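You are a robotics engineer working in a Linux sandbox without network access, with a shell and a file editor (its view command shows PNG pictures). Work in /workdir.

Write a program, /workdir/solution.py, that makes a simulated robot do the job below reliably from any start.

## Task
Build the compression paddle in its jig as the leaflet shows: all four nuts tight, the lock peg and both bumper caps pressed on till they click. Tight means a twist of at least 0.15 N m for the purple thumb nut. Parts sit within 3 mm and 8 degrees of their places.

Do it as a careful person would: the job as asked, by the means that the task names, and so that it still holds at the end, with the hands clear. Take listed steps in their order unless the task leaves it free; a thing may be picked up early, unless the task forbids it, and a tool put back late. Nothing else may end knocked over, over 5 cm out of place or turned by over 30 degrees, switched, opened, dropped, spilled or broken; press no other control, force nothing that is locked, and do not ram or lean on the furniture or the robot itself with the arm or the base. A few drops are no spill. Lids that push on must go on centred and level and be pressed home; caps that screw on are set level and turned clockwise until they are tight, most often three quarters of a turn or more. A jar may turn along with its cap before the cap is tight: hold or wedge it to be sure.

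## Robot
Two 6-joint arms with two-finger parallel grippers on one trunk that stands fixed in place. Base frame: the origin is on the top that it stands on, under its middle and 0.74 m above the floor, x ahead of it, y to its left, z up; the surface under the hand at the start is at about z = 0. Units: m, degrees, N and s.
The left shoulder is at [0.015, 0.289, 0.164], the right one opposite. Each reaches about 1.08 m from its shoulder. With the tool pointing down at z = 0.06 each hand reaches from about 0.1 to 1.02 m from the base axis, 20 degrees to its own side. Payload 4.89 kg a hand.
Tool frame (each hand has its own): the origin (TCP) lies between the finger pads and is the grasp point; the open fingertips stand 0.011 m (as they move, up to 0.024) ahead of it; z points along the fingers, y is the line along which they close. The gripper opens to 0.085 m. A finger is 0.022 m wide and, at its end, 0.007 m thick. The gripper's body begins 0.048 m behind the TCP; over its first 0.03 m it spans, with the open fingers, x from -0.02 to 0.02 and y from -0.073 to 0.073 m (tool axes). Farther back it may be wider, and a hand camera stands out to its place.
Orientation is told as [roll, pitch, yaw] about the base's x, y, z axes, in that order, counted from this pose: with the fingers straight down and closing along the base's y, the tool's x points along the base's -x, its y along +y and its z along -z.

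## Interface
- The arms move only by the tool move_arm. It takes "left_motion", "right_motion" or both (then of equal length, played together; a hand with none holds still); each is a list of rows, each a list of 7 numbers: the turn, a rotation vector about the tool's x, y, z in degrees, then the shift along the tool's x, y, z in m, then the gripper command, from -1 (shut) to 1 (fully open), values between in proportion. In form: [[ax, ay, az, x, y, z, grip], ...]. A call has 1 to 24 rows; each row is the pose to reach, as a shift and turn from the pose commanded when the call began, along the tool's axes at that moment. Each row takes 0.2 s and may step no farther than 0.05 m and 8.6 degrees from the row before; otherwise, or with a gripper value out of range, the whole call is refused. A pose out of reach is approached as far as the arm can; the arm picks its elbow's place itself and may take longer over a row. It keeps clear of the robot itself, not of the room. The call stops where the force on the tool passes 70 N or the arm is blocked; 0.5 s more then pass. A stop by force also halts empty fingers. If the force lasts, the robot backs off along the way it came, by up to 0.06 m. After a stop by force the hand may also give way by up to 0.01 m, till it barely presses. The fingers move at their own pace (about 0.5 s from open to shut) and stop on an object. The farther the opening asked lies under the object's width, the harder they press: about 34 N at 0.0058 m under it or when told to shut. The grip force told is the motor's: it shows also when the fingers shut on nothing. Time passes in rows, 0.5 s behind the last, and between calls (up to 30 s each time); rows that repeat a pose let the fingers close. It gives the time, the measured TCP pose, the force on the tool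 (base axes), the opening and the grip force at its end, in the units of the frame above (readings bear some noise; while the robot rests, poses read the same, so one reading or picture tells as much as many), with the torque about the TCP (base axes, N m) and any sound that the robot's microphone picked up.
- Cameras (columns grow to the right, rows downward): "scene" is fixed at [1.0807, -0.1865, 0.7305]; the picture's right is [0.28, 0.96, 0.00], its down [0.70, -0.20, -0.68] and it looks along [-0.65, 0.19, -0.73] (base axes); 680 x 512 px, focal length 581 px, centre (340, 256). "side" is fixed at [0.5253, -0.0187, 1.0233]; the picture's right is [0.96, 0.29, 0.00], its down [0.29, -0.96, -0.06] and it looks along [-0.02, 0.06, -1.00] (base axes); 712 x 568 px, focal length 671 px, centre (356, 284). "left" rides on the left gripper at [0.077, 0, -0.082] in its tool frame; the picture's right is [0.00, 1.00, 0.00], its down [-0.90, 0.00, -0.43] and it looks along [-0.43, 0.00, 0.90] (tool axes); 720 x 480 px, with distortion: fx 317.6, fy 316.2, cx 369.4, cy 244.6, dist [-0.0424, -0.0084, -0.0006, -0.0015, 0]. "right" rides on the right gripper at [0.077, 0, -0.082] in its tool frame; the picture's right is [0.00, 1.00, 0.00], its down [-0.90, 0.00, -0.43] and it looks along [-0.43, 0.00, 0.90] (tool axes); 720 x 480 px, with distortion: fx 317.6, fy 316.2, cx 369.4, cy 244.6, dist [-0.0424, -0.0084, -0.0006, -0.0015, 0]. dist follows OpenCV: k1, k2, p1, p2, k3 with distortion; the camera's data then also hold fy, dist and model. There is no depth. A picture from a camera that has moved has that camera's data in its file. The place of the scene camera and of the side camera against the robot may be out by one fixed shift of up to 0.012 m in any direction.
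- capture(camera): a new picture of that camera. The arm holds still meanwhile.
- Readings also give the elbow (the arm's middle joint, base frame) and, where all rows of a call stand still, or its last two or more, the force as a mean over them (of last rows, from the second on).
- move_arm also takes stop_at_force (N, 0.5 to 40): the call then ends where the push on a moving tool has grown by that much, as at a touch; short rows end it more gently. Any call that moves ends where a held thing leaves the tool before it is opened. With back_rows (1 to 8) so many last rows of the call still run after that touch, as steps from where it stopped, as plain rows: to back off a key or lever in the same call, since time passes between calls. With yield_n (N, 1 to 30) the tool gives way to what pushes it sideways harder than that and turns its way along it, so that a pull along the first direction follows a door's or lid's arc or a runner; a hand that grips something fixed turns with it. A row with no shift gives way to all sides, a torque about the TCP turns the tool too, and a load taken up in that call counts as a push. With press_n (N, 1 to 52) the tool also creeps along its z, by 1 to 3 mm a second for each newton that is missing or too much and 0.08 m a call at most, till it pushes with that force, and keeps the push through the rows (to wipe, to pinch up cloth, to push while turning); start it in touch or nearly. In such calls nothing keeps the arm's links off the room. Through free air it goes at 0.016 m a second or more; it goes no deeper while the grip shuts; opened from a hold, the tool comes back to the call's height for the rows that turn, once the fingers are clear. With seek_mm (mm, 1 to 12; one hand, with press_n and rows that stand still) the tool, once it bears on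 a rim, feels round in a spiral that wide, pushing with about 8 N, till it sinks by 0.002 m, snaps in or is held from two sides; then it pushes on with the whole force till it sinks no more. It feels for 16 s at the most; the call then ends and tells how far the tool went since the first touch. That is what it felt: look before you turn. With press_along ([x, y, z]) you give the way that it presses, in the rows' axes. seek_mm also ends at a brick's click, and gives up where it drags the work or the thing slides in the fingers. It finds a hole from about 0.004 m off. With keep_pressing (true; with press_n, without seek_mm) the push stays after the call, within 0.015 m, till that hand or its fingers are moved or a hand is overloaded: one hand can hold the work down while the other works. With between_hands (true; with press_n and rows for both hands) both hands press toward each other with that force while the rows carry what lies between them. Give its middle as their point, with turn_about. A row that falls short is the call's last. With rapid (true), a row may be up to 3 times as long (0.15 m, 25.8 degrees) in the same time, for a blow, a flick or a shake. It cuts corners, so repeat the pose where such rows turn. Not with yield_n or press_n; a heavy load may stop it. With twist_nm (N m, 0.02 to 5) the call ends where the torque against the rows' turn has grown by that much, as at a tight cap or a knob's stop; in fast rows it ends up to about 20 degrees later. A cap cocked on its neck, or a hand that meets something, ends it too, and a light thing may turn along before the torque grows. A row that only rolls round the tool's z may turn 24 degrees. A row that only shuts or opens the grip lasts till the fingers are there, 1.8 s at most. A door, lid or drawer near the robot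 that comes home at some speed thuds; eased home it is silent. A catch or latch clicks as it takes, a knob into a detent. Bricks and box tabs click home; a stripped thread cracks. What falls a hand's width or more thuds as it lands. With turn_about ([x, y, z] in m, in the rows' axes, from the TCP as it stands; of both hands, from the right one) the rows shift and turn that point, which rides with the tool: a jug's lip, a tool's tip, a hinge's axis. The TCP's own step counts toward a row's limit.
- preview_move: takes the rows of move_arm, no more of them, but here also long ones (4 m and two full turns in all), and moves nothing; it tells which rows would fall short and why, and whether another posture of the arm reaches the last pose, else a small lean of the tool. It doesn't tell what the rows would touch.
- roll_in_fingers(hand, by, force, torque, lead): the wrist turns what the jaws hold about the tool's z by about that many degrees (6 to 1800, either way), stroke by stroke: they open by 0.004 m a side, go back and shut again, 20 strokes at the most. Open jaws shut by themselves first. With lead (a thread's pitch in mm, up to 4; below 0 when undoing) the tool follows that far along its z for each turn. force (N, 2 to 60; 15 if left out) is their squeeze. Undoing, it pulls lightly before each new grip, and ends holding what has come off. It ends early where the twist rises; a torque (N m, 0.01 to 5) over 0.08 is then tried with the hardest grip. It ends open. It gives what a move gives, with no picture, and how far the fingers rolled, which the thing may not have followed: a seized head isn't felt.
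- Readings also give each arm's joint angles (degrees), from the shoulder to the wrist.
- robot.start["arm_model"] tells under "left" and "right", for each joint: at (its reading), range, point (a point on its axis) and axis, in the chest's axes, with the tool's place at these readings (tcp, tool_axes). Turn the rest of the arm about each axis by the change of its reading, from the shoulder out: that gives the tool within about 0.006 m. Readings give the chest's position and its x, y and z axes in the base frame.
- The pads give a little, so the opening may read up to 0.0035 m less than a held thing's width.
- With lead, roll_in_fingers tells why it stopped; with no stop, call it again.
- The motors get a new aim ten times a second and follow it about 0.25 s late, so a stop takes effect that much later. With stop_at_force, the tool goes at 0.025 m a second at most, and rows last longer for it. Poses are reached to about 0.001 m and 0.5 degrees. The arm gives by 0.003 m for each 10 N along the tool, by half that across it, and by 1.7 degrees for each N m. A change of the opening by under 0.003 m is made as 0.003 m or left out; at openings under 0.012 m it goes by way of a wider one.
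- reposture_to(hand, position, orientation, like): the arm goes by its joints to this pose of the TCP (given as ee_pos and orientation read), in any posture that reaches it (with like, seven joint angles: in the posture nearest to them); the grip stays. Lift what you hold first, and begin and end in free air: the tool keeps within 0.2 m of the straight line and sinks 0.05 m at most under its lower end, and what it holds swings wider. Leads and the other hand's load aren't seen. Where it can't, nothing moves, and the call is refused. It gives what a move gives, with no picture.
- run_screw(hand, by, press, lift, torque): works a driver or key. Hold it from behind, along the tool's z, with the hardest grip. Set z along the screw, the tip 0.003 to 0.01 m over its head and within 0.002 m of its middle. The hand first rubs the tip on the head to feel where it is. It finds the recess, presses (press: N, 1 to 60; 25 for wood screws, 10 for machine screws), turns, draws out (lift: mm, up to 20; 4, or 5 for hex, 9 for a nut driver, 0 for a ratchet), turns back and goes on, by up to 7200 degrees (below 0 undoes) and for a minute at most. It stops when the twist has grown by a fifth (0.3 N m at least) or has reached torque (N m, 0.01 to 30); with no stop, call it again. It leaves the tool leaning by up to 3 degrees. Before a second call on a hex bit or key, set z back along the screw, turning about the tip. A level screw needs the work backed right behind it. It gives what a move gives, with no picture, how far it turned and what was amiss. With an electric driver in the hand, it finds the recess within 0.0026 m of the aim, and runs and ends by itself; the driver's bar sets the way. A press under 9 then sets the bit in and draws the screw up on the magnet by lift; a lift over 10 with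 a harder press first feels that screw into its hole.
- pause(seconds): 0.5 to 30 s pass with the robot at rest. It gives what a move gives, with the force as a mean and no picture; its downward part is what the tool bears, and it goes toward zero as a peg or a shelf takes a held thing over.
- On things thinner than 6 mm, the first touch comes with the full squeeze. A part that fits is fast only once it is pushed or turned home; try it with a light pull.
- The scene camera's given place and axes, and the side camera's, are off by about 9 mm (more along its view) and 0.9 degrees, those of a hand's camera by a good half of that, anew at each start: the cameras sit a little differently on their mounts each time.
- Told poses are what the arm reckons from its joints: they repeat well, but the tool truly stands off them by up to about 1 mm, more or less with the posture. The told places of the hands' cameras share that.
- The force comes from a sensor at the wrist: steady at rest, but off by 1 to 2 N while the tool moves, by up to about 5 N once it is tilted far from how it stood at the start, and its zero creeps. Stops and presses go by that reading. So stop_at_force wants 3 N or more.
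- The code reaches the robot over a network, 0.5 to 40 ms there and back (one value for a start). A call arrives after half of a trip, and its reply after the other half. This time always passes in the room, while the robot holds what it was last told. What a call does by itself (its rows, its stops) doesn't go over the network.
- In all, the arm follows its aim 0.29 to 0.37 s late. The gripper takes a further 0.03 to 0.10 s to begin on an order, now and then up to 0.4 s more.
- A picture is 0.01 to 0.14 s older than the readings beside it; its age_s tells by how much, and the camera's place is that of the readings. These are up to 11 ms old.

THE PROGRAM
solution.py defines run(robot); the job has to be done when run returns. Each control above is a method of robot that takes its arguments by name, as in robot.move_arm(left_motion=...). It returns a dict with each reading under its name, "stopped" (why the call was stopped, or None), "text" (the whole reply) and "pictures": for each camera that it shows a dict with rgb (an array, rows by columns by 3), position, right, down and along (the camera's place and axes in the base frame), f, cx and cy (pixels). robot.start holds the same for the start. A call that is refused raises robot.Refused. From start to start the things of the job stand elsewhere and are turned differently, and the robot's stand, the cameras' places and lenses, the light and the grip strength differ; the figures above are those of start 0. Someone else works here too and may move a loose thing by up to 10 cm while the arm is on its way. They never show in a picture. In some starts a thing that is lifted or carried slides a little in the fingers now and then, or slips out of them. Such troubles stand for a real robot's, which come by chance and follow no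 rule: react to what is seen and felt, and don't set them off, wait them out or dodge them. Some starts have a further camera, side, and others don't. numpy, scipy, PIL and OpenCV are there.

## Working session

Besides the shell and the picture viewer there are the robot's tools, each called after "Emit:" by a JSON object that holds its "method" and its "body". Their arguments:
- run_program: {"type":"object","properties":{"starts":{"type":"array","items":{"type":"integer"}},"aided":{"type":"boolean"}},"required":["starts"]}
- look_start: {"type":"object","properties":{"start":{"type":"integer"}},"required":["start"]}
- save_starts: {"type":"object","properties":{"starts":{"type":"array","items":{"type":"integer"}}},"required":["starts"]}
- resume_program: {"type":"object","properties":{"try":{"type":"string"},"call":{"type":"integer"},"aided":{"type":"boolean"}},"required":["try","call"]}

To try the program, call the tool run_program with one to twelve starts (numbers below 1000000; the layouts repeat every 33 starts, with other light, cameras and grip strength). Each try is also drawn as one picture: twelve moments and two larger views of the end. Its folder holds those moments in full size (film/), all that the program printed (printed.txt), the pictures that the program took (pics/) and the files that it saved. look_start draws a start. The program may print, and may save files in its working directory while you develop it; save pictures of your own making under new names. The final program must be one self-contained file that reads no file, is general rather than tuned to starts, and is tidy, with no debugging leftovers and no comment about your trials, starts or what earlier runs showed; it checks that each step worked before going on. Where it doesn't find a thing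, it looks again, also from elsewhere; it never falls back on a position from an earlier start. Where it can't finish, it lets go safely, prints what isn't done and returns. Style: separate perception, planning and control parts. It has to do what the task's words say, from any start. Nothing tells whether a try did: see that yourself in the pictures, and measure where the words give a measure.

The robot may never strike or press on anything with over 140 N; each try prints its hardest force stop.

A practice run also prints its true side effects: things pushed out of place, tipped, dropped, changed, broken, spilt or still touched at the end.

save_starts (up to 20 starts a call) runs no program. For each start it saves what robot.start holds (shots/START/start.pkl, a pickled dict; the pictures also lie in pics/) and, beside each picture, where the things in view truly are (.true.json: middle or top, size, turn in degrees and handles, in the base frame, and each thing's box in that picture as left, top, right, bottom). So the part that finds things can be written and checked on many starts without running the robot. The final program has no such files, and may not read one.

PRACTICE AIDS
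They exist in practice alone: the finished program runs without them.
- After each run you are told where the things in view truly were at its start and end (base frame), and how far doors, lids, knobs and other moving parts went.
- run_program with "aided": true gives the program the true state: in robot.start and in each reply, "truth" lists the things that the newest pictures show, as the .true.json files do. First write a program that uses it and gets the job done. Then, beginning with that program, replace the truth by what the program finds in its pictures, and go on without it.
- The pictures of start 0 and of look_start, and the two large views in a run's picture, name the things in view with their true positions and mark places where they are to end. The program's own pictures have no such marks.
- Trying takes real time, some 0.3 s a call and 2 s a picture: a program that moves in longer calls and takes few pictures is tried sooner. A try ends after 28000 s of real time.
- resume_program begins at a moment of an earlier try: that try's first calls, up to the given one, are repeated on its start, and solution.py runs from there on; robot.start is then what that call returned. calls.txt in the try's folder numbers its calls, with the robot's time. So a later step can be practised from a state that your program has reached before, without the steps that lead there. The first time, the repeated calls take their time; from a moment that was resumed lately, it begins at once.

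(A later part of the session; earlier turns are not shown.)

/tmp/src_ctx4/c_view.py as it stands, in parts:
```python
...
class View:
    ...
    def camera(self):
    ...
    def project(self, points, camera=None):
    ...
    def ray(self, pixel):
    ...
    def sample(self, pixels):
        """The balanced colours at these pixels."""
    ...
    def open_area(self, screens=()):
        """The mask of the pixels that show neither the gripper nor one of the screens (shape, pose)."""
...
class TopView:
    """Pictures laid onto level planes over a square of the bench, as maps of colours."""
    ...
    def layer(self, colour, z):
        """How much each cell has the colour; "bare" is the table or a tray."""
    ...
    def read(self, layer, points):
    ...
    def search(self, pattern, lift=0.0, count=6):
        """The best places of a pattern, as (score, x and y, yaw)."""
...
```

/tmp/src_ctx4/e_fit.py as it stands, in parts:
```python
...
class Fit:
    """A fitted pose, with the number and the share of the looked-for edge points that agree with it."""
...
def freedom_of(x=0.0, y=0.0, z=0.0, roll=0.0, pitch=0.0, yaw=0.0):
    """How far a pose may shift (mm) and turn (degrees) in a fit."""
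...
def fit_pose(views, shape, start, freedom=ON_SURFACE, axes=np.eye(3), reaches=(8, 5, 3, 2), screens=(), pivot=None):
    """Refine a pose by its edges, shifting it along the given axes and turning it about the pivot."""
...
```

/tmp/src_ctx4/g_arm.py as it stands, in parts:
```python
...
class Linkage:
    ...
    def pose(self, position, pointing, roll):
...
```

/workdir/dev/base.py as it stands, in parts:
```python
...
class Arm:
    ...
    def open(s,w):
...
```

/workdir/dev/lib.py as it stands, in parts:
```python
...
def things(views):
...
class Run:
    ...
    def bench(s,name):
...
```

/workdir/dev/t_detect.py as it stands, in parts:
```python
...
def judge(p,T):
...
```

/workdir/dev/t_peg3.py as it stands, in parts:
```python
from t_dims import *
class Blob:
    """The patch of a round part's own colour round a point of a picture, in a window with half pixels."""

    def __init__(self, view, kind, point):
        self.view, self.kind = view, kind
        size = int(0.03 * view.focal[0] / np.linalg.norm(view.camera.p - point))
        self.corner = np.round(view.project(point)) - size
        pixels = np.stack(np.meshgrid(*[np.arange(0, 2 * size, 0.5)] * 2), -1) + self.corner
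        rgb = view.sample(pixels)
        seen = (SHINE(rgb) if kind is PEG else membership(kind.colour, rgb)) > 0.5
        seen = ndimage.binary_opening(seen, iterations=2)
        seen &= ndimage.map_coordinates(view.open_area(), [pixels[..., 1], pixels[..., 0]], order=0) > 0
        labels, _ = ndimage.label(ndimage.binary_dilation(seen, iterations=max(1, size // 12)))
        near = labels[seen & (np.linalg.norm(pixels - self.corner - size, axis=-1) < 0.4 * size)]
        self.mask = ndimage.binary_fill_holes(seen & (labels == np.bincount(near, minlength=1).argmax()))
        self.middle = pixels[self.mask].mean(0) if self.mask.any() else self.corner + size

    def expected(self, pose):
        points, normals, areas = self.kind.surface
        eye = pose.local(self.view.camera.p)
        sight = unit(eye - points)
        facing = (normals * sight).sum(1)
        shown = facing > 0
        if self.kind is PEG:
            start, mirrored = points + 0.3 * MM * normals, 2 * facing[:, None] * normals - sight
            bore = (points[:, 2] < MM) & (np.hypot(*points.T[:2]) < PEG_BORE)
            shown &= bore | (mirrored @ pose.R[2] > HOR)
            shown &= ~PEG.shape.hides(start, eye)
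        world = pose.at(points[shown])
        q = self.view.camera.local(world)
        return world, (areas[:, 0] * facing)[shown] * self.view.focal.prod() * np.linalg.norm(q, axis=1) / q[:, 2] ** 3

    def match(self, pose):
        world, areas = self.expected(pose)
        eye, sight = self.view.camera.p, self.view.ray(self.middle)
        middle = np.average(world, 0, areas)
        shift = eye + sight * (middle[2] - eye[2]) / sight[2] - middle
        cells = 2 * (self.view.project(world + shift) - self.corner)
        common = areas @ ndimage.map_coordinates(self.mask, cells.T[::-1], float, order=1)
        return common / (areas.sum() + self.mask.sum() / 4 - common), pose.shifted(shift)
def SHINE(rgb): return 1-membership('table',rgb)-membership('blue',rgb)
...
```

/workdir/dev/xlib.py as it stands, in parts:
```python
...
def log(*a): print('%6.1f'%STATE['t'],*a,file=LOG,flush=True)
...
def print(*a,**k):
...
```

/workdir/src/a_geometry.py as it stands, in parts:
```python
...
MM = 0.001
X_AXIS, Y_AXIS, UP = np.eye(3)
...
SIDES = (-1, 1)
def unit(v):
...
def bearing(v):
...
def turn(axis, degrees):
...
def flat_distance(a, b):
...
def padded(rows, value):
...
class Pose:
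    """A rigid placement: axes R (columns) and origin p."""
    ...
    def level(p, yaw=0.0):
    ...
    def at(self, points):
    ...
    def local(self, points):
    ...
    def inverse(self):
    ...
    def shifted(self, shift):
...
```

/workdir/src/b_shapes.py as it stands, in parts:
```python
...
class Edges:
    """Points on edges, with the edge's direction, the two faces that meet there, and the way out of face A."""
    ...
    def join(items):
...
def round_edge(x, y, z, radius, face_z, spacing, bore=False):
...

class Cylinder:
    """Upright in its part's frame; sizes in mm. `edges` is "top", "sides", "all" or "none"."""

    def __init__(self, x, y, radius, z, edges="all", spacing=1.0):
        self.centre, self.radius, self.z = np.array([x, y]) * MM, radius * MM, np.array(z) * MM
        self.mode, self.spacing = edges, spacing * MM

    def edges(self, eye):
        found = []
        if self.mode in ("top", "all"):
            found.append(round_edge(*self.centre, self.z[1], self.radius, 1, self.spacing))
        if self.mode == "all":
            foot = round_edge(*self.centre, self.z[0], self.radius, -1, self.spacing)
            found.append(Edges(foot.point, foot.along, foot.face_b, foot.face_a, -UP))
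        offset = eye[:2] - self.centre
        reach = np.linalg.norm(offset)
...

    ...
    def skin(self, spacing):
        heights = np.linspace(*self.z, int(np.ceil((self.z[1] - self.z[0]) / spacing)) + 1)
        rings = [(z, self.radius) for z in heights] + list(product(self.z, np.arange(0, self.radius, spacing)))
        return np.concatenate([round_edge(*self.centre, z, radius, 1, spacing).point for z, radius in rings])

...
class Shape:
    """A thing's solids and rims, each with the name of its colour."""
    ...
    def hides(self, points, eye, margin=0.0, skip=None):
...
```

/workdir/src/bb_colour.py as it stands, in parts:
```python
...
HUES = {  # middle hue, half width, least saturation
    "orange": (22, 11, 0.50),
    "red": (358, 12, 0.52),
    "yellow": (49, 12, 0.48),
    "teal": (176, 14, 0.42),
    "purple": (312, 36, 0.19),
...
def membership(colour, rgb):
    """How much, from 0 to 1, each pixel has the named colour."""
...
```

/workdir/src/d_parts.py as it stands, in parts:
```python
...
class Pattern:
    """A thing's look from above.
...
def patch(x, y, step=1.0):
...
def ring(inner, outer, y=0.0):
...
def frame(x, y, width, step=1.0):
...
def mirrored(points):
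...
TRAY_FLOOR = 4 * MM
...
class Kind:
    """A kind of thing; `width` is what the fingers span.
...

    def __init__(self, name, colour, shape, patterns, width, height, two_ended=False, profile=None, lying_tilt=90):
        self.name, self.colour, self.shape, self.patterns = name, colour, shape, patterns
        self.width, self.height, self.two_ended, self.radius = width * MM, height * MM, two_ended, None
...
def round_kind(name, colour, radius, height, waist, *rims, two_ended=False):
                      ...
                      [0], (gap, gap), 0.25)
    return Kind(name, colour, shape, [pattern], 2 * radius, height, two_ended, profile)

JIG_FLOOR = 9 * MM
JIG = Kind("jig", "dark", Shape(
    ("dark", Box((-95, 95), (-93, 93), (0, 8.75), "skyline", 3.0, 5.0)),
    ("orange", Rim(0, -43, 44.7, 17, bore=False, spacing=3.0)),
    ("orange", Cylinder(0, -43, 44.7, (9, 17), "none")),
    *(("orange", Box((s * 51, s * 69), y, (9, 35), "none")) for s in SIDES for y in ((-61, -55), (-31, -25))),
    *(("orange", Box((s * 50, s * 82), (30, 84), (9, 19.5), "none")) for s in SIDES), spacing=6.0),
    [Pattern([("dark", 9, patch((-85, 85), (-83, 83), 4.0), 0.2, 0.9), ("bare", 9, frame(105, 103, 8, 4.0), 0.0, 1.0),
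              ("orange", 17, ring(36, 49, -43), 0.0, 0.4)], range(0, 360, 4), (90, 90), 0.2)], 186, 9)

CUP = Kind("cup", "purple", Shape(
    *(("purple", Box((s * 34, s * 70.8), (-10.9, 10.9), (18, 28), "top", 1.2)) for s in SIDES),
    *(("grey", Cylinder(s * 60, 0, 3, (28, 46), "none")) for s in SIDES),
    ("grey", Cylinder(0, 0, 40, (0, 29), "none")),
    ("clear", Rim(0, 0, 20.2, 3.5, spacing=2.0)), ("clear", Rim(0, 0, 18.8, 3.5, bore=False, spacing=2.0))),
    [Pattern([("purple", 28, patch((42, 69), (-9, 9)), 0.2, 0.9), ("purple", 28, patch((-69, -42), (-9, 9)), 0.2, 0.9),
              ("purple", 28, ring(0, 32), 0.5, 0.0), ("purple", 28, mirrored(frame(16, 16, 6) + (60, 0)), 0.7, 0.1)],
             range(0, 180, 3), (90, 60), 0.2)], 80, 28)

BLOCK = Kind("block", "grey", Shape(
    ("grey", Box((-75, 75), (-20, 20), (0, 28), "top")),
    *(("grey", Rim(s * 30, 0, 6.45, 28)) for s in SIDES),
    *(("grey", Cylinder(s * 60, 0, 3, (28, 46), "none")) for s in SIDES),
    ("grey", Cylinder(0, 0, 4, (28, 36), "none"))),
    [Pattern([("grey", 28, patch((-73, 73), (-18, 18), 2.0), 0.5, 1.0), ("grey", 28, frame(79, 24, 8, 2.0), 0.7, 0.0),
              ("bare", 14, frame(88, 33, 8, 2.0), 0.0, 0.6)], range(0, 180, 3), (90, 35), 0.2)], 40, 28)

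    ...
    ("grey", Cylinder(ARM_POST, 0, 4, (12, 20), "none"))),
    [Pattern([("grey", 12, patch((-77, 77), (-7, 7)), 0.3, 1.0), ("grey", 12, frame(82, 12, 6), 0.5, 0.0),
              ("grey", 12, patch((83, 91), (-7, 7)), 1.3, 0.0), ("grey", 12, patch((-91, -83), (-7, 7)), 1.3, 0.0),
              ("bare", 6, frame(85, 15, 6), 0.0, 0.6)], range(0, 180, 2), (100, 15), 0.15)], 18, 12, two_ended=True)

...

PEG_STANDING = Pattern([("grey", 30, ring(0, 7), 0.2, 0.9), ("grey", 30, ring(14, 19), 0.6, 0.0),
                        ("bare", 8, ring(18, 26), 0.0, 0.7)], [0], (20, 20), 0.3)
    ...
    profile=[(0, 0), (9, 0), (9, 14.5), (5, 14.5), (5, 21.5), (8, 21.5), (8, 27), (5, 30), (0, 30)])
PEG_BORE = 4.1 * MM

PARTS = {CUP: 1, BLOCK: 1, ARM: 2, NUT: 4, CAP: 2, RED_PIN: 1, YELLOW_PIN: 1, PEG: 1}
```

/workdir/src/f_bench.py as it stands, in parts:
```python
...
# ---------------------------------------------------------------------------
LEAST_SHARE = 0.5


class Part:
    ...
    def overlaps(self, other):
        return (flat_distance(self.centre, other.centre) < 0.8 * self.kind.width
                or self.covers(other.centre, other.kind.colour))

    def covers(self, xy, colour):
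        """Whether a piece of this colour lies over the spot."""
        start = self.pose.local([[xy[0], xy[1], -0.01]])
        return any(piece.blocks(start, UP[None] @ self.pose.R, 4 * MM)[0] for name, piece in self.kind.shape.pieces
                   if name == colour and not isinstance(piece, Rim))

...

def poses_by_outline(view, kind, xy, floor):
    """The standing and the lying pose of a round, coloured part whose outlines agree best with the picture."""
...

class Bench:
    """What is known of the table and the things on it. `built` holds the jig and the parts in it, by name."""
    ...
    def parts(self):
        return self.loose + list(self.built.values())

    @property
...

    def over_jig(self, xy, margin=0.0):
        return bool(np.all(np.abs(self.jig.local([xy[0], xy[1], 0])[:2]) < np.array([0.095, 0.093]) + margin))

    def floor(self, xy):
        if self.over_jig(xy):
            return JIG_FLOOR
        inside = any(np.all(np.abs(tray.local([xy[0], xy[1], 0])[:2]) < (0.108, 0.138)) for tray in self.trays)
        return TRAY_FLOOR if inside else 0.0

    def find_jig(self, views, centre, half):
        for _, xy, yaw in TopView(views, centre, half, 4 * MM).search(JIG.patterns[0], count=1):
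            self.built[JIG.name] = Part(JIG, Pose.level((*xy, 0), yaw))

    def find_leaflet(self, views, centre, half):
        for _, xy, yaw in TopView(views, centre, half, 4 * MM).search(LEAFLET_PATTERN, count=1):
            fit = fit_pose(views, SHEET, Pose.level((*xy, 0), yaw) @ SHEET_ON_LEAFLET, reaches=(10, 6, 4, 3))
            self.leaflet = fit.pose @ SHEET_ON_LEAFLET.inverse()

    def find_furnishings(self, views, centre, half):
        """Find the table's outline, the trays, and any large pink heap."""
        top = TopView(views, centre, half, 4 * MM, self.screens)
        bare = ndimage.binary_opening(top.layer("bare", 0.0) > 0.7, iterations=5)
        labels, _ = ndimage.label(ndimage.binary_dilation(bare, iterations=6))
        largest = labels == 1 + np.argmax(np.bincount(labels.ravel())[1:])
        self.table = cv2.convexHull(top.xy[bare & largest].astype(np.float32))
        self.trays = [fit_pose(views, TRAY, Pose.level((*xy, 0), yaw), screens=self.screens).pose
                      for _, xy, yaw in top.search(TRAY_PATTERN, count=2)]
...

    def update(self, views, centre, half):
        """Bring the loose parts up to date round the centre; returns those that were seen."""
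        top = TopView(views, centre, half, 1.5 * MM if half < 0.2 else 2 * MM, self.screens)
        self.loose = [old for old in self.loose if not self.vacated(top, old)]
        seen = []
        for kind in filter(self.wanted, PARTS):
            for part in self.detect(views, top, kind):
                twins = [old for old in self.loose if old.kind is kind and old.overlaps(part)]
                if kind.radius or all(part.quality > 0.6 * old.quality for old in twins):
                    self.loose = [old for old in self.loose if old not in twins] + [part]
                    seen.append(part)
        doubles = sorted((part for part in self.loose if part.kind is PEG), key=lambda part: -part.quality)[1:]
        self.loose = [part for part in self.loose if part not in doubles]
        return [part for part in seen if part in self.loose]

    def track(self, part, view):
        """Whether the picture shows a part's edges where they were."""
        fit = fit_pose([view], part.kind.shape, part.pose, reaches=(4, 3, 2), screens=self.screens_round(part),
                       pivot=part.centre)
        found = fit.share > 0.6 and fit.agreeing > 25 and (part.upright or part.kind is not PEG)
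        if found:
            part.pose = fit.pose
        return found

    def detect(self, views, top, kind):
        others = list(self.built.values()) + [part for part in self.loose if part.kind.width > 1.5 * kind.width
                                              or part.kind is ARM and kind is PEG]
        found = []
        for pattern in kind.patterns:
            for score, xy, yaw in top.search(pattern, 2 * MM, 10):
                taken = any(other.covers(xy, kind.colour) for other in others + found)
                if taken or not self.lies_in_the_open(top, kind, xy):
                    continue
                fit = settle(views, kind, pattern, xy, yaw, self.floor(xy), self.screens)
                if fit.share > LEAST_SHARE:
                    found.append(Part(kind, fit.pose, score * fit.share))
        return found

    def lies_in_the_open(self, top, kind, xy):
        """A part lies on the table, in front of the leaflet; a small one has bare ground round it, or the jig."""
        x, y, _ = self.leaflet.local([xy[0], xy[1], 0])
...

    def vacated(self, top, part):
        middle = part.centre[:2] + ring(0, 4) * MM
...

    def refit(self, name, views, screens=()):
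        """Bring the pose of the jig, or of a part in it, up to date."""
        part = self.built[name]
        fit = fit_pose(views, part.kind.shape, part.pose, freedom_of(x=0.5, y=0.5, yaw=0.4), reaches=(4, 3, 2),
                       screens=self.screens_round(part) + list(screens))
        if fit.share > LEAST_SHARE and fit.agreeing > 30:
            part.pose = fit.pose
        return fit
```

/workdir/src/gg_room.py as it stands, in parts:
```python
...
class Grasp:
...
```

```bash
cd /workdir && python3 - <<'E'
p='/workdir/src/b_shapes.py'; s=open(p).read()
a=s.index('class Cylinder:'); b=s.index('        offset = eye[:2] - self.centre')
s=s[:a]+'''class Cylinder:
    """Upright in its part's frame; sizes in mm. `edges` is "top", "sides", "all" or "none"."""

    def __init__(self, x, y, radius, z, edges="all", spacing=1.0, open_top=False):
        self.centre, self.radius, self.z = np.array([x, y]) * MM, radius * MM, np.array(z) * MM
        self.mode, self.spacing, self.ends = edges, spacing * MM, self.z[:1] if open_top else self.z

    def edges(self, eye):
        found = []
        for z, outward in zip(self.z, SIDES):
            if self.mode == "all" or self.mode == "top" and outward > 0:
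                rim = round_edge(*self.centre, z, self.radius, outward, self.spacing)
                faces_eye = self.mode == "top" or outward * (eye[2] - z) > 0.1 * np.linalg.norm(eye)
                found.append(rim if faces_eye else Edges(rim.point, rim.along, rim.face_b, rim.face_a, rim.face_a))
'''+s[b:]
s=s.replace("list(product(self.z, np.arange(0, self.radius, spacing)))","list(product(self.ends, np.arange(0, self.radius, spacing)))")
open(p,'w').write(s)

p='/workdir/src/d_parts.py'; s=open(p).read()
s=s.replace('("grey", Cylinder(0, 0, 40, (0, 29), "none")),','("grey", Cylinder(0, 0, 40, (0, 29), "none", open_top=True)),')
a=s.index('PEG_STANDING = '); b=s.index('PARTS = ')
s=s[:a]+'''PEG_BORE = 4.1 * MM
PEG = Kind("lock peg", "grey", Shape(
    ("steel", Cylinder(0, 0, 9, (0, 14.5))), ("steel", Cylinder(0, 0, 5, (14.5, 21.5), "sides")),
    ("steel", Cylinder(0, 0, 8, (21.5, 27.3))), ("steel", Cylinder(0, 0, 5.1, (27.3, 30), "top", 0.6))),
    Pattern([("grey", 18, ring(0, 8), 0.05, 0.6), ("grey", 18, ring(22, 27), 0.7, 0.1)], [0], (20, 20), 0.25),
    18, 30, two_ended=True, lying_tilt=94,
    profile=[(0, 0), (9, 0), (9, 14.5), (5, 14.5), (5, 21.5), (8, 21.5), (8, 27.5), (5.3, 30), (0, 30)])

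DECKS = {JIG: JIG_FLOOR, CUP: 3.5 * MM, BLOCK: 28 * MM, ARM: 12 * MM}  # where a thing dropped on these comes to rest
'''+s[b:]
s=s.replace('''    [Pattern([("dark", 9, patch((-85, 85), (-83, 83), 4.0), 0.2, 0.9), ("bare", 9, frame(105, 103, 8, 4.0), 0.0, 1.0),
              ("orange", 17, ring(36, 49, -43), 0.0, 0.4)], range(0, 360, 4), (90, 90), 0.2)], 186, 9)''','''    Pattern([("dark", 9, patch((-85, 85), (-83, 83), 4.0), 0.2, 0.9), ("bare", 9, frame(105, 103, 8, 4.0), 0.0, 1.0),
             ("orange", 17, ring(36, 49, -43), 0.0, 0.4)], range(0, 360, 4), (90, 90), 0.1), 186, 9)''')
s=s.replace('''    [Pattern([("purple", 28, patch((42, 69), (-9, 9)), 0.2, 0.9), ("purple", 28, patch((-69, -42), (-9, 9)), 0.2, 0.9),
              ("purple", 28, ring(0, 32), 0.5, 0.0), ("purple", 28, mirrored(frame(16, 16, 6) + (60, 0)), 0.7, 0.1)],
             range(0, 180, 3), (90, 60), 0.2)], 80, 28)''','''    Pattern([("purple", 28, patch((42, 69), (-9, 9)), 0.2, 0.9), ("purple", 28, patch((-69, -42), (-9, 9)), 0.2, 0.9),
             ("purple", 28, ring(0, 32), 0.5, 0.0), ("purple", 28, mirrored(frame(16, 16, 6) + (60, 0)), 0.7, 0.1)],
            range(0, 180, 3), (90, 60), 0.2), 80, 28)''')
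s=s.replace('''    [Pattern([("grey", 28, patch((-73, 73), (-18, 18), 2.0), 0.5, 1.0), ("grey", 28, frame(79, 24, 8, 2.0), 0.7, 0.0),
              ("bare", 14, frame(88, 33, 8, 2.0), 0.0, 0.6)], range(0, 180, 3), (90, 35), 0.2)], 40, 28)''','''    Pattern([("grey", 28, patch((-73, 73), (-18, 18), 2.0), 0.5, 1.0), ("grey", 28, frame(79, 24, 8, 2.0), 0.7, 0.0),
             ("bare", 14, frame(88, 33, 8, 2.0), 0.0, 0.6)], range(0, 180, 3), (90, 35), 0.2), 40, 28)''')
s=s.replace('''    [Pattern([("grey", 12, patch((-77, 77), (-7, 7)), 0.3, 1.0), ("grey", 12, frame(82, 12, 6), 0.5, 0.0),
              ("grey", 12, patch((83, 91), (-7, 7)), 1.3, 0.0), ("grey", 12, patch((-91, -83), (-7, 7)), 1.3, 0.0),
              ("bare", 6, frame(85, 15, 6), 0.0, 0.6)], range(0, 180, 2), (100, 15), 0.15)], 18, 12, two_ended=True)''','''    Pattern([("grey", 12, patch((-77, 77), (-7, 7)), 0.3, 1.0), ("grey", 12, frame(82, 12, 6), 0.5, 0.0),
             ("grey", 12, patch((83, 91), (-7, 7)), 1.3, 0.0), ("grey", 12, patch((-91, -83), (-7, 7)), 1.3, 0.0),
             ("bare", 6, frame(85, 15, 6), 0.0, 0.6)], range(0, 180, 2), (100, 15), 0.15), 18, 12, two_ended=True)''')
s=s.replace("shape, patterns, width","shape, pattern, width").replace("self.shape, self.patterns = name, colour, shape, patterns","self.shape, self.pattern = name, colour, shape, pattern").replace("shape, [pattern],","shape, pattern,")
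open(p,'w').write(s)

p='/workdir/src/e_fit.py'; s=open(p).read()
s+='''

class Blob:
    """The patch of a round part's own colour near a point, in a window of half pixels.

    The steel peg has no colour of its own: it shows that of the bench, except where it mirrors the room above.
    """

    def __init__(self, view, kind, point):
        self.view, self.kind = view, kind
        size = int(0.03 * view.focal[0] / np.linalg.norm(view.camera.p - point))
        self.corner = np.round(view.project(point)) - size
        pixels = np.stack(np.meshgrid(*[np.arange(0, 2 * size, 0.5)] * 2), -1) + self.corner
        rgb = view.sample(pixels)
        own = 1 - membership("table", rgb) - membership("blue", rgb) if kind is PEG else membership(kind.colour, rgb)
        in_sight = ndimage.map_coordinates(view.open_area(), [pixels[..., 1], pixels[..., 0]], order=0)
        seen = ndimage.binary_opening(own * in_sight > 0.5, iterations=2)
        labels, _ = ndimage.label(ndimage.binary_dilation(seen, iterations=max(1, size // 12)))
        central = labels[seen & (np.linalg.norm(pixels - self.corner - size, axis=-1) < 0.4 * size)]
        self.mask = ndimage.binary_fill_holes(seen & (labels == np.bincount(central, minlength=1).argmax()))
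        self.sight = view.ray(pixels[self.mask].mean(0) if self.mask.any() else self.corner + size)

    def at_height(self, z):
        """The point at this height that is seen in the patch's middle."""
        eye = self.view.camera.p
        return eye + self.sight * (z - eye[2]) / self.sight[2]

    def expected(self, pose):
        """The points of the part that belong to its patch, and the pixels that each stands for."""
        points, normals, areas = self.kind.surface
        eye = pose.local(self.view.camera.p)
        sight = unit(eye - points)
        facing = (normals * sight).sum(1)
        shown = facing > 0
        if self.kind is PEG:
            bore = (points[:, 2] < MM) & (np.hypot(points[:, 0], points[:, 1]) < PEG_BORE)
            shown &= bore | ((2 * facing[:, None] * normals - sight) @ pose.R[2] > -0.15)
            shown &= ~PEG.shape.hides(points + 0.3 * MM * normals, eye)
        world = pose.at(points[shown])
        depth = self.view.camera.local(world)[:, 2]
        scale = self.view.focal.prod() * np.linalg.norm(world - self.view.camera.p, axis=1) / depth ** 3
        return world, (areas[:, 0] * facing)[shown] * scale

    def match(self, pose):
        """Slide a pose level onto the patch; the fit's share is the overlap of the two."""
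        world, areas = self.expected(pose)
        middle = np.average(world, 0, areas)
        shift = self.at_height(middle[2]) - middle
        cells = 2 * (self.view.project(world + shift) - self.corner)
        common = areas @ ndimage.map_coordinates(self.mask, cells.T[::-1], float, order=1)
        return Fit(pose.shifted(shift), common, areas.sum() + self.mask.sum() / 4 - common)
'''
open(p,'w').write(s)

p='/workdir/src/f_bench.py'; s=open(p).read()
a=s.index('def poses_by_outline'); b=s.index('class Bench:')
s=s[:a]+'''def best_fit(fits):
    return max(fits, key=lambda fit: fit.share)


def attitudes(blob, floor):
    """A round part's ways to rest on this floor, each matched to its patch of colour."""
    kind = blob.kind

    def match(yaw, tilt):
        return blob.match(resting(kind, blob.at_height(floor + kind.radius), floor, yaw, tilt))

    rough = best_fit(match(yaw, kind.lying_tilt) for yaw in range(0, 360 if kind is PEG else 180, 12))
    lying = best_fit(match(bearing(rough.pose.R[:, 2]) + yaw, kind.lying_tilt) for yaw in range(-8, 9, 2))
    return [match(0, 0), lying] + ([match(0, 180)] if kind is PEG else [])


def bore_first(part, views):
    """The pose of a cap, turned so that its foot is the end with the dark bore."""
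    def steepness(view):
        return unit(view.camera.p - part.centre) @ part.pose.R[:, 2]

    view = max(views, key=lambda view: abs(steepness(view)))
    top_seen = steepness(view) > 0
    inner, outer = (view.sample(view.project(part.pose.at(padded(points * MM, top_seen * part.kind.height)))).mean()
                    for points in (ring(0, 2), ring(5, 6.5)))
    if (inner < 0.7 * outer) == top_seen:
        return part.pose @ Pose(UP * part.kind.height, turn(X_AXIS, 180))
    return part.pose


def fit_resting(part, views, reaches, screens):
    """Slide and turn a part on its floor till its edges agree with the pictures."""
    fit = fit_pose(views, part.kind.shape, part.pose, reaches=reaches, screens=screens, pivot=part.centre)
    if part.kind is CAP:
        fit.pose = bore_first(Part(CAP, fit.pose), views)
    return fit


'''+s[b:]
a=s.index('    def over_jig'); b=s.index('    def find_leaflet')
s=s[:a]+'''    def floor(self, xy):
        """The height at which a small part would rest on this spot."""
        inside = any(np.all(np.abs(tray.local([xy[0], xy[1], 0])[:2]) < (0.108, 0.138)) for tray in self.trays)
        return max([inside * TRAY_FLOOR] + [part.pose.p[2] + DECKS[part.kind] for part in self.built.values()
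                                            if part.kind in DECKS and part.covers(xy, ("dark", "grey"))])

    def find_jig(self, views, centre, half):
        for _, xy, yaw in TopView(views, centre, half, 4 * MM).search(JIG.pattern, count=1):
            self.built[JIG.name] = Part(JIG, Pose.level((*xy, 0), yaw))

    def follow_jig(self, views):
        """Where the jig is seen to have moved, move all that is built with it."""
        screens = self.screens_round(self.built[JIG.name])
        if fit_pose(views, JIG.shape, self.jig, SMALL_SHIFT, reaches=(2,), screens=screens).share > LEAST_SHARE:
            return
        for _, xy, yaw in TopView(views, self.jig.p, 0.25, 4 * MM).search(JIG.pattern, count=1):
            fit = fit_pose(views, JIG.shape, Pose.level((*xy, 0), yaw), reaches=(12, 6, 3, 2), screens=self.screens)
            if fit.share > LEAST_SHARE:
                motion = fit.pose @ self.jig.inverse()
                for part in self.built.values():
                    part.pose = motion @ part.pose

'''+s[b:]
a=s.index('    def update('); b=s.index('    def vacated')
s=s[:a]+'''    def update(self, views, centre, half):
        """Bring the loose parts up to date round the centre; returns those that were seen."""
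        top = TopView(views, centre, half, 1.5 * MM if half < 0.2 else 2 * MM, self.screens)
        self.loose = [old for old in self.loose if self.wanted(old.kind) and not self.vacated(top, old)]
        seen = []
        for kind in filter(self.wanted, PARTS):
            for part in self.detect(views, top, kind):
                twins = [old for old in self.loose if old.kind is kind and old.overlaps(part)]
                if kind.radius or all(part.quality > 0.6 * old.quality for old in twins):
                    self.loose = [old for old in self.loose if old not in twins] + [part]
                    seen.append(part)
        return [part for part in seen if part in self.loose]

    def sharpen(self, part, views):
        """Fit a loose part to close pictures; tells whether they show its edges where they were."""
        if part.kind is PEG and not part.upright:
            return False
        fit = fit_resting(part, views, (4, 3, 2), self.screens_round(part))
        found = fit.share > LEAST_SHARE and fit.agreeing > 25
        if found:
            part.pose = fit.pose
        return found

    def detect(self, views, top, kind):
        others = list(self.built.values()) + [part for part in self.loose if part.kind.width > 1.5 * kind.width
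                                              or part.kind is ARM and kind is PEG]
        found = []
        for score, xy, yaw in top.search(kind.pattern, 2 * MM, 24 if kind is PEG else 10):
            best = best_views(views, np.r_[xy, kind.height], 2)
            if not best or not self.lies_in_the_open(top, kind, xy):
                continue
            fit = self.settle_round(best, kind, xy) if kind.radius else self.settle_long(best, kind, xy, yaw)
            part = Part(kind, fit.pose, score * fit.share)
            if fit.share > LEAST_SHARE and not any(other.covers(part.centre, [kind.colour]) for other in others):
                found += [] if any(part.overlaps(other) for other in found) else [part]
        return found

    def settle_long(self, views, kind, xy, yaw):
        """Turn the find of a pattern into a fitted pose."""
        return best_fit(fit_resting(Part(kind, resting(kind, xy, self.floor(xy), yaw + flip)), views, (8, 5, 3, 2),
                                    self.screens) for flip in ((0, 180) if kind.two_ended else (0,)))

    def settle_round(self, views, kind, xy):
        """Find how a round part rests, and on which of the floors along the line of sight."""
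        blob = Blob(views[0], kind, np.r_[xy, 0.016])
        spots = [blob.at_height(z + kind.radius) for z in np.arange(0, 0.055, 2 * MM)]
        floors = {floor for spot in spots if abs((floor := self.floor(spot)) + kind.radius - spot[2]) < 1.1 * MM}
        fits = [fit for floor in floors or [self.floor(xy)] for fit in attitudes(blob, floor)]
        if kind is PEG:
            return best_fit(fits)
        return best_fit(fit_resting(Part(kind, fit.pose), views, (4, 3, 2), self.screens) for fit in fits)

    def lies_in_the_open(self, top, kind, xy):
        """A part lies on the table, in front of the leaflet; a small one has bare ground round it, or the jig."""
        x, y, _ = self.leaflet.local([xy[0], xy[1], 0])
        if not self.on_table(xy, -0.01) or np.hypot(*xy) < 0.065 or abs(x) < 0.215 and y < 0.003:
            return False
        if not kind.radius or kind is not PEG and flat_distance(xy, self.jig.p) < 0.14:
            return True
        return top.read(top.layer("bare", 2 * MM), xy + ring(20, 28) * MM).mean() > 0.3

'''+s[b:]
a=s.index('    def refit(')
s=s[:a]+'''    def refit(self, name, views, screens=()):
        """Bring the pose of the jig, or of a part in it, up to date; tells whether the pictures show it there."""
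        part = self.built[name]
        fit = fit_pose(views, part.kind.shape, part.pose, SMALL_SHIFT, reaches=(4, 3, 2),
                       screens=self.screens_round(part) + list(screens))
        found = fit.share > LEAST_SHARE and fit.agreeing > 30
        if found:
            part.pose = fit.pose
        return found
'''
s=s.replace('''LEAST_SHARE = 0.5
''','''LEAST_SHARE = 0.5
SMALL_SHIFT = freedom_of(x=0.5, y=0.5, yaw=0.4)
''')
s=s.replace("or self.covers(other.centre, other.kind.colour))","or self.covers(other.centre, [other.kind.colour]))")
s=s.replace('''    def covers(self, xy, colour):
        """Whether a piece of this colour lies over the spot."""''','''    def covers(self, xy, colours):
        """Whether a piece in one of these colours lies over the spot."""''').replace("if name == colour and not","if name in colours and not")
open(p,'w').write(s)
E
cat dev/t_detect.py; grep -h "refit" runs/014_start[01]/log.txt runs/01[678]_start0/log.txt | grep -E "nut|pin|peg|cap" | cut -c1-150 | head -24
```

```text
from lib import *
import time,os
NAME={'cup':'spot cup','block':'block','side arm':'side arm','nut':'nut','cap':'cap','red pin':'red','yellow pin':'yellow','lock peg':'peg','jig':'jig'}
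def judge(p,T):
    l=[t for t in T if NAME[p.kind.name] in t['name']]
    if not l: return 99,'?'
    t=min(l,key=lambda t:flat_distance(t['centre'],p.centre)); d=flat_distance(t['centre'],p.centre)*1000
    if p.kind.radius: ang=wrap(bearing(p.pose.R[:,2])-t['yaw']) if p.pose.tilt>20 else 0
    else: ang=wrap(p.pose.yaw-t['yaw']-(90 if p.kind is ARM else 0)); ang=ang if p.kind is ARM else wrap(2*ang)/2
    bad=d>2.5 or abs(p.pose.tilt-t['tilt'])>20 or (abs(ang)>3 and not p.kind.radius)
    return d,'%s%s %.2f'%('**' if bad else '',p.kind.name[:4],p.quality)+(' d%.1f a%d t%d at %s'%(d,round(ang),round(p.pose.tilt),p.centre[:2]) if bad else '')
def build(f):
    L=Lens(); V=[load(f,f'survey{k}',L) for k in range(1,6)]; C=[load(f,f'calib{k}',L) for k in range(7)]; L.gain=table_gain([v.raw for v in V]); T=things(V+C)
    B=Bench(); t0=time.time(); B.find_jig(V,(0.4,-0.03),0.4); B.built['jig'].pose=calibrate(V+C,B.jig).pose; B.find_leaflet(V,(0.4,-0.03),0.48)
    B.find_furnishings(V,(0.35,-0.03),0.52); t1=time.time(); B.update(V,(0.42,-0.03),0.44)
    return B,L,V,T,(t1-t0,time.time()-t1)
if __name__=='__main__':
  for f in sys.argv[1:]:
    B,L,V,T,tt=build(f); print(f,np.array(tt))
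    lf=[t for t in T if 'leaf' in t['name']][0]; print(' leaf',(B.leaflet.at([0,-.0965,0])-lf['centre'])[:2]*1000,wrap(B.leaflet.yaw-lf['yaw']+180).__round__(1),'trays',[(min(flat_distance(t['centre'],p.p) for t in T if 'tray' in t['name'])*1000).__round__(1) for p in B.trays],'clutter',len(B.clutter),B.clutter.max(0) if len(B.clutter) else '')
    print('  ',len(B.loose),' | '.join(judge(p,T)[1] for p in B.loose))
    for k in range(4):
        if not os.path.exists(f'/workdir/runs/{f}/near{k}.pkl'): continue
        v=load(f,f'near{k}',L); t0=time.time(); seen=B.update([v],v.tool.p,0.13); print('   near%d %.1fs %d'%(k,time.time()-t0,len(B.loose)),' | '.join(judge(p,T)[1] for p in seen))
 399.7   refit left nut on the block d [-0.8 -0.3  0. ] 0.0 deg share 0.78 n245  true-est [-0.2  0. ] z0.0 tilt 0
 585.2   refit right nut on the block d [ 1.1 -0.   0. ] 0.0 deg share 0.85 n253  true-est [-0.4 -0.1] z0.0 tilt 0
 785.0   refit left nut on the cup d [ 0.4  0.6 -0. ] -0.0 deg share 0.79 n257  true-est [ 0.6 -0.3] z0.0 tilt 0
 998.8   refit right nut on the cup d [-0.2  0.9 -0. ] 0.0 deg share 0.77 n241  true-est [ 0.6 -0.1] z0.0 tilt 0
1027.0   refit yellow pin d [ 0.4 -0.1 -0. ] 0.0 deg share 0.84 n107  true-est [0.2 0.2] z0.0 tilt 0
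1121.7   refit red pin d [-0.2 -1.1 -0. ] 0.0 deg share 0.75 n77  true-est [0.3 0.2] z0.0 tilt 180
 416.1   refit left nut on the block d [ 0.3 -1.1 -0. ] 0.0 deg share 0.74 n235  true-est [ 0.6 -0.6] z0.0 tilt 0
 604.7   refit right nut on the block d [ 1.4 -0.1 -0. ] -0.0 deg share 0.76 n247  true-est [ 0.1 -0.3] z0.0 tilt 0
 793.6   refit left nut on the cup d [-0.9 -0.7 -0. ] -0.0 deg share 0.83 n218  true-est [-0.   0.2] z0.0 tilt 0
 984.3   refit right nut on the cup d [-0.9 -0.7  0. ] 0.0 deg share 0.79 n257  true-est [ 0.4 -0.5] z0.0 tilt 0
1012.9   refit yellow pin d [ 0.3  0.1 -0. ] -0.0 deg share 0.88 n112  true-est [-0.5 -0.4] z0.0 tilt 0
1048.0   refit red pin d [-1.2 -0.  -0. ] -0.0 deg share 0.83 n106  true-est [ 0.5 -0.4] z0.0 tilt 0
1186.6   refit left cap d [-0.3  0.5 -0. ] -0.0 deg share 0.97 n197  true-est [ 0.6 -0.3] z0.0 tilt 0
1248.8   refit right cap d [-0.5  0.  -0. ] -0.0 deg share 0.90 n146  true-est [ 0.2 -0.3] z0.0 tilt 0
```

```bash
cd /workdir/dev && cat > t_det2.py <<'E'
from t_detect import *
def survey(f):
    R=Run(f); V=[R[n] for n in range(len(R.S)) if n<5]; T=things([R[n] for n in range(12)]); B=Bench(); t0=time.time()
    B.find_jig(V,(0.4,-0.03),0.4); B.built['jig'].pose=fit_pose(V,JIG.shape,B.jig,reaches=(12,6,3,2)).pose; B.find_leaflet(V,(0.4,-0.03),0.48); B.find_furnishings(V,(0.35,-0.03),0.52); t1=time.time(); B.update(V,(0.4,-0.03),0.44)
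    print(f,'%.0fs'%(time.time()-t1),len(B.loose),' | '.join(j for j in (judge(p,T)[1] for p in B.loose) if '**' in j or 'lock' in j),'minq %.2f'%min(p.quality for p in B.loose))
    return R,B
if __name__=='__main__':
    for f in sys.argv[1:]: survey(f)
E
(python3 t_det2.py 013_start4 014_start0 014_start1 014_start5 > /tmp/o1 2>&1 & python3 t_det2.py 014_start7 019_start7 019_start9 019_start21 > /tmp/o2 2>&1; wait); cat /tmp/o1 /tmp/o2
```

```text
013_start4 13s 13 lock 0.87 minq 0.62
014_start0 13s 15 lock 0.92 | **lock 0.63 d276.0 a110 t94 at [-0.04  0.11] | **lock 0.64 d742.0 a134 t94 at [ 0.84 -0.17] minq 0.58
014_start1 12s 14 lock 1.00 | **lock 0.50 d402.0 a116 t94 at [ 0.31 -0.18] minq 0.50
014_start5 12s 13 lock 0.89 minq 0.55
014_start7 13s 14 lock 0.88 | **lock 0.61 d416.9 a-40 t94 at [-0.04  0.11] minq 0.61
019_start7 12s 15 lock 0.86 | **lock 0.59 d417.0 a-40 t94 at [-0.04  0.11] | **lock 0.45 d415.0 a-26 t94 at [-0.04  0.12] minq 0.45
019_start9 12s 14 lock 0.87 | **lock 0.45 d430.5 a-47 t94 at [ 0.35 -0.16] minq 0.45
019_start21 12s 13 lock 0.81 minq 0.56
```

```bash
cd /workdir/dev && sed -i 's/            if fit.share > LEAST_SHARE and not any(other.covers(part.centre, \[kind.colour\]) for other in others):/            taken = any(other.covers(part.centre, [kind.colour]) for other in others)\n            if fit.share > (LEAST_OVERLAP if kind is PEG else LEAST_SHARE) and not taken:/; s/^LEAST_SHARE = 0.5/LEAST_SHARE, LEAST_OVERLAP = 0.5, 0.64/' ../src/f_bench.py && cat > t_det3.py <<'E'
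from t_detect import *
import re
for f in sys.argv[1:]:
    R=Run(f); step=None; tt=[]; out=[]
    for line in open(R.f+'/log.txt'):
        if m:=re.search(r'STEP (.*) loose',line): step=m[1]; B=R.bench(step); kind=[s for s in STEPS if s.name==step][0].kind
        if step and (m:=re.search(r'look (\d+) .*close_in',line)) and 'look_round' not in line:
            v=R[int(m[1])]; t0=time.time(); seen=B.update([v],v.tool.at([0,0,.07]),.12); tt.append(time.time()-t0)
            js=[(judge(p,v.truth),p) for p in seen]; mine=[(j,p) for j,p in js if p.kind is kind and flat_distance(p.centre,v.tool.at([0,0,.07]))<.04]
            out.append('%s:%s'%(m[1],'%s %.1f q%.2f'%(kind.name[:3],mine[0][0][0],mine[0][1].quality) if mine else 'NONE '+kind.name)+''.join(' ['+j[1]+']' for j,p in js if '**' in j[1]))
    print(f,'%.1fs'%np.mean(tt),'; '.join(out))
E
(python3 t_det3.py 014_start0 014_start7 > /tmp/o1 2>&1 & python3 t_det3.py 014_start1 014_start5 > /tmp/o2 2>&1; wait); cat /tmp/o1 /tmp/o2
```

```text
014_start0 1.0s 12:cup 0.4 q0.71; 13:cup 0.1 q0.85 [**lock 0.65 d263.7 a56 t94 at [ 0.1  -0.02]]; 18:blo 1.0 q0.83; 19:blo 0.8 q0.94; 24:sid 0.2 q0.94; 25:sid 0.6 q0.94; 30:sid 0.6 q0.93; 31:sid 0.6 q0.95; 33:sid 0.7 q0.95 [**lock 0.60 d398.5 a-34 t94 at [ 0.48 -0.07]] [**lock 0.36 d390.2 a-26 t94 at [ 0.5  -0.05]]; 34:sid 0.5 q0.95; 39:nut 0.3 q0.74; 40:nut 0.1 q0.74; 45:nut 0.6 q0.77 [**lock 0.67 d5.6 a82 t180 at [0.22 0.22]]; 46:nut 0.5 q0.74 [**lock 0.68 d6.0 a82 t180 at [0.22 0.22]]; 51:nut 0.3 q0.76; 52:nut 0.4 q0.63; 54:nut 0.3 q0.68; 55:nut 0.4 q0.67; 60:nut 0.6 q0.77; 61:nut 0.5 q0.83; 63:nut 0.4 q0.76; 64:nut 0.5 q0.73; 69:yel 1.0 q0.93; 70:yel 0.7 q0.98; 75:red 0.5 q0.63; 76:red 0.6 q0.79; 78:red 0.6 q0.89 [**red  0.89 d0.6 a0 t0 at [0.54 0.02]]; 79:red 0.6 q0.90 [**red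  0.90 d0.6 a0 t0 at [0.54 0.02]]; 84:red 0.4 q0.80 [**red  0.80 d0.4 a0 t0 at [ 0.24 -0.02]]; 85:red 0.4 q0.90 [**red  0.90 d0.4 a0 t0 at [ 0.24 -0.02]]; 90:loc 0.9 q0.76; 91:loc 0.7 q0.92; 93:loc 0.7 q0.93; 94:loc 0.7 q0.76; 96:loc 0.4 q0.87; 97:loc 0.3 q0.88
014_start7 1.5s 12:cup 0.1 q0.60; 13:cup 0.4 q0.94; 18:blo 0.6 q0.84; 19:blo 0.4 q0.93; 24:blo 0.6 q0.86; 25:blo 0.5 q0.98; 30:sid 0.1 q0.94; 31:sid 0.4 q0.94; 36:sid 0.3 q0.94; 37:sid 0.2 q0.94; 42:nut 0.4 q0.76; 43:nut 0.5 q0.75; 48:nut 0.5 q0.79; 49:nut 0.5 q0.75; 54:nut 0.4 q0.79; 55:nut 0.2 q0.79; 57:nut 0.5 q0.78 [**lock 0.68 d110.2 a-122 t180 at [0.24 0.28]]; 58:nut 0.4 q0.74 [**lock 0.69 d110.3 a-122 t180 at [0.24 0.28]]; 63:nut 0.9 q0.73; 64:nut 1.0 q0.70
014_start1 1.4s 12:cup 0.8 q0.47 [**lock 0.81 d106.6 a26 t180 at [0.16 0.15]]; 13:cup 1.1 q0.66; 18:cup 0.9 q0.58 [**lock 0.72 d110.2 a-47 t180 at [0.17 0.16]]; 19:cup 0.8 q0.82 [**lock 0.69 d178.3 a-47 t180 at [0.23 0.09]] [**lock 0.56 d246.8 a3 t94 at [ 0.26 -0.01]]; 24:blo 0.5 q0.85; 25:blo 0.3 q0.93; 30:sid 0.4 q0.94; 31:sid 0.7 q0.94; 36:sid 0.9 q0.94; 37:sid 0.9 q0.94; 42:nut 0.1 q0.74; 43:nut 0.2 q0.70; 48:nut 0.5 q0.57; 49:nut 0.3 q0.60; 54:nut 0.3 q0.77; 55:nut 0.3 q0.75; 60:nut 0.9 q0.75; 61:nut 0.9 q0.77; 66:yel 0.8 q0.98; 67:yel 1.1 q0.97; 72:red 0.1 q0.64; 73:red 0.3 q0.70; 79:loc 0.8 q0.81; 80:loc 0.5 q0.78; 84:loc 1.9 q0.90
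014_start5 1.0s 12:cup 0.8 q0.58; 13:cup 0.9 q0.77 [**lock 0.76 d288.2 a-124 t94 at [ 0.23 -0.05]]; 18:blo 0.7 q0.83 [**lock 0.47 d459.2 a-88 t94 at [ 0.37 -0.18]]; 19:blo 0.2 q0.92; 24:NONE side arm; 27:sid 0.3 q0.95; 28:sid 0.7 q0.95; 33:sid 1.0 q0.94; 34:sid 1.1 q0.94; 39:nut 0.8 q0.76; 40:nut 0.7 q0.74; 45:nut 0.5 q0.78; 46:nut 0.3 q0.78; 51:nut 0.4 q0.79; 52:nut 0.3 q0.77; 57:nut 0.6 q0.79; 58:nut 0.5 q0.60; 60:nut 0.6 q0.75; 61:nut 0.5 q0.78; 66:yel 0.5 q0.87; 67:yel 0.6 q0.81; 72:red 0.4 q0.78; 73:red 0.5 q0.78; 78:loc 0.9 q0.79; 79:loc 0.4 q0.90; 83:loc 0.5 q0.79; 84:loc 0.9 q0.92; 88:loc 1.2 q0.85 [**lock 0.74 d147.0 a152 t94 at [0.28 0.31]]; 89:loc 1.1 q0.90; 91:loc 0.5 q0.92; 92:loc 0.7 q0.82
```

```bash
cd /workdir && python3 - <<'E'
p='/workdir/src/e_fit.py'; s=open(p).read()
s=s.replace('''        own = 1 - membership("table", rgb) - membership("blue", rgb) if kind is PEG else membership(kind.colour, rgb)
''','''        own = 1 - sum(membership(name, rgb) for name in ("table", *HUES)) if kind is PEG else membership(kind.colour, rgb)
''')
open(p,'w').write(s)
p='/workdir/src/f_bench.py'; s=open(p).read()
s=s.replace('''        return self.loose + list(self.built.values())
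''','''        """All things that take up room; of the glints that look like the peg, only the likeliest counts."""
        doubtful = sorted((part for part in self.loose if part.kind is PEG), key=lambda part: part.quality)[:-1]
        return [part for part in self.loose if part not in doubtful] + list(self.built.values())
''')
open(p,'w').write(s)
E
cd dev; (python3 t_det3.py 014_start0 014_start7 > /tmp/o1 2>&1 & python3 t_det3.py 014_start1 014_start5 > /tmp/o2 2>&1; wait); cat /tmp/o1 /tmp/o2 | tr ';' '\n' | grep -E "lock|loc |start"; cat t_plan.py
```

```text
014_start0 0.9s 12:cup 0.4 q0.71
 13:cup 0.1 q0.85 [**lock 0.65 d263.7 a56 t94 at [ 0.1  -0.02]]
 24:sid 0.2 q0.94 [**lock 0.67 d404.5 a-22 t94 at [ 0.48 -0.08]]
 33:sid 0.7 q0.95 [**lock 0.60 d398.5 a-34 t94 at [ 0.48 -0.07]] [**lock 0.36 d390.2 a-26 t94 at [ 0.5  -0.05]]
 45:nut 0.6 q0.77 [**lock 0.67 d5.6 a82 t180 at [0.22 0.22]]
 46:nut 0.5 q0.74 [**lock 0.68 d6.0 a82 t180 at [0.22 0.22]]
 90:loc 0.9 q0.76
 91:loc 0.7 q0.92
 93:loc 0.7 q0.93
 94:loc 0.7 q0.76
 96:loc 0.4 q0.87
 97:loc 0.3 q0.88
014_start7 1.5s 12:cup 0.1 q0.60
014_start1 1.4s 12:cup 0.8 q0.47
 19:cup 0.8 q0.82 [**lock 0.61 d246.3 a-1 t94 at [ 0.26 -0.01]]
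 79:loc 0.8 q0.81
 80:loc 0.5 q0.78
 84:loc 1.9 q0.90
014_start5 1.0s 12:cup 0.8 q0.58
 13:cup 0.9 q0.77 [**lock 0.76 d288.2 a-124 t94 at [ 0.23 -0.05]]
 18:blo 0.7 q0.83 [**lock 0.49 d458.8 a28 t94 at [ 0.37 -0.18]]
 78:loc 0.9 q0.79
 79:loc 0.4 q0.90
 83:loc 0.5 q0.79
 84:loc 0.9 q0.92
 88:loc 1.2 q0.85 [**lock 0.74 d147.0 a152 t94 at [0.28 0.31]]
 89:loc 1.1 q0.90
 91:loc 0.5 q0.92
 92:loc 0.7 q0.82
from lib import *
from tab import truth
import time
KN={'spot cup':CUP,'block':BLOCK,'side arm':ARM,'nut':NUT,'cap':CAP,'red':RED_PIN,'yellow':YELLOW_PIN,'peg':PEG}
def bench_of(T):
    B=Bench()
    for t in T:
        n=t['name']; c=np.array(t['centre'])
        if 'jig' in n: B.built['jig']=Part(JIG,Pose.level((*c[:2],0),t['yaw']))
        elif 'tray' in n: B.trays.append(Pose.level((*c[:2],0),t['yaw']))
        elif 'leaf' in n: B.leaflet=Pose.level((*c[:2],0),t['yaw']+180)@Pose((0,.0965,0))
    if B.leaflet is None: B.leaflet=Pose.level(B.jig.p+heading(225)*.135,-45)
    for t in T:
        for k,kind in KN.items():
            if k in t['name'] and 'tray' not in t['name']:
                c=t['centre']; lying=t['tilt']>45
                B.loose.append(Part(kind,resting(kind,c,B.floor(c),t['yaw']+(90 if kind is ARM else 0),90 if lying else 0)))
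    L=B.leaflet; e=B.jig.p
    B.table=cv2.convexHull(L.at([[-.7,-.3,0],[.7,-.3,0],[.7,.40,0],[-.7,.40,0]])[:,:2].astype(np.float32))
    return B
def sim(s,verbose=False,move=None):
    st=pickle.load(open(f'/workdir/shots/{s}/start.pkl','rb')); arm,other=Linkage(st,'left'),Linkage(st,'right'); P=other.parked(); OL=other.posture(P.p,P.R[:,2]).links()
    B=bench_of(truth(s)); now=arm.pose(B.jig.p+UP*.14,-UP,0); out=[]; t0=time.time()
    for step in STEPS:
        c=[p for p in B.loose if p.kind is step.kind]
        if not c: out.append(step.name+' MISSING'); B.built[step.name]=Part(step.kind,step.seat(B)); continue
        part=c[0]
        if move: move(B,part,arm,OL)
        for k in range(4):
            room=Room(arm,B,OL,part); tr=Planner(room,now,[]).plan(part,step)
            if tr is None: out.append(f'{step.name} NOPLAN {part.centre*1000} t{part.pose.tilt:.0f}'); break
            g=tr.grasp; full=Room(arm,B,OL); vp=full.viewpoint(part.centre,now,0.085,g.tool)
            place=tr.goal@g.held.inverse(); hov=place.raised(step.entry+.015 if tr.final else .03)
            r=[vp and full.route(now,vp,FULL_OPENING),vp and full.route(vp,g.tool.raised(HOVER),g.opening),room.route(g.tool.raised(HOVER),hov,g.width,Part(part.kind,g.held))]
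            pl=Planner(room,now,[]); ga,gb=pl.access(g.tool,g.width,g.opening),pl.access(place,g.width,g.opening)
            odd=not tr.final or not g.plain or ga<.0025 or gb<.0015 or not all(r)
            if odd and not (part.kind is PEG and g.tip==90 and all(r) and min(ga,gb)>=.0025): out.append(f"{part.kind.name}{'' if tr.final else '*'}[t{g.tilt} h{g.height} s{g.shift} tip{g.tip} {ga*1000:.0f}/{gb*1000:.0f}]"+('' if all(r) else f' NOROUTE{[bool(x) for x in r]}'))
            now=place.raised(HOVER); part.pose=tr.goal
            if tr.final: break
        else: out.append(step.name+' LOOP')
        B.loose.remove(part); B.built[step.name]=Part(step.kind,step.seat(B))
    print(s,'%.0fs'%(time.time()-t0),' '.join(out),flush=True)
if __name__=='__main__':
    for s in map(int,sys.argv[1:]): sim(s)
```

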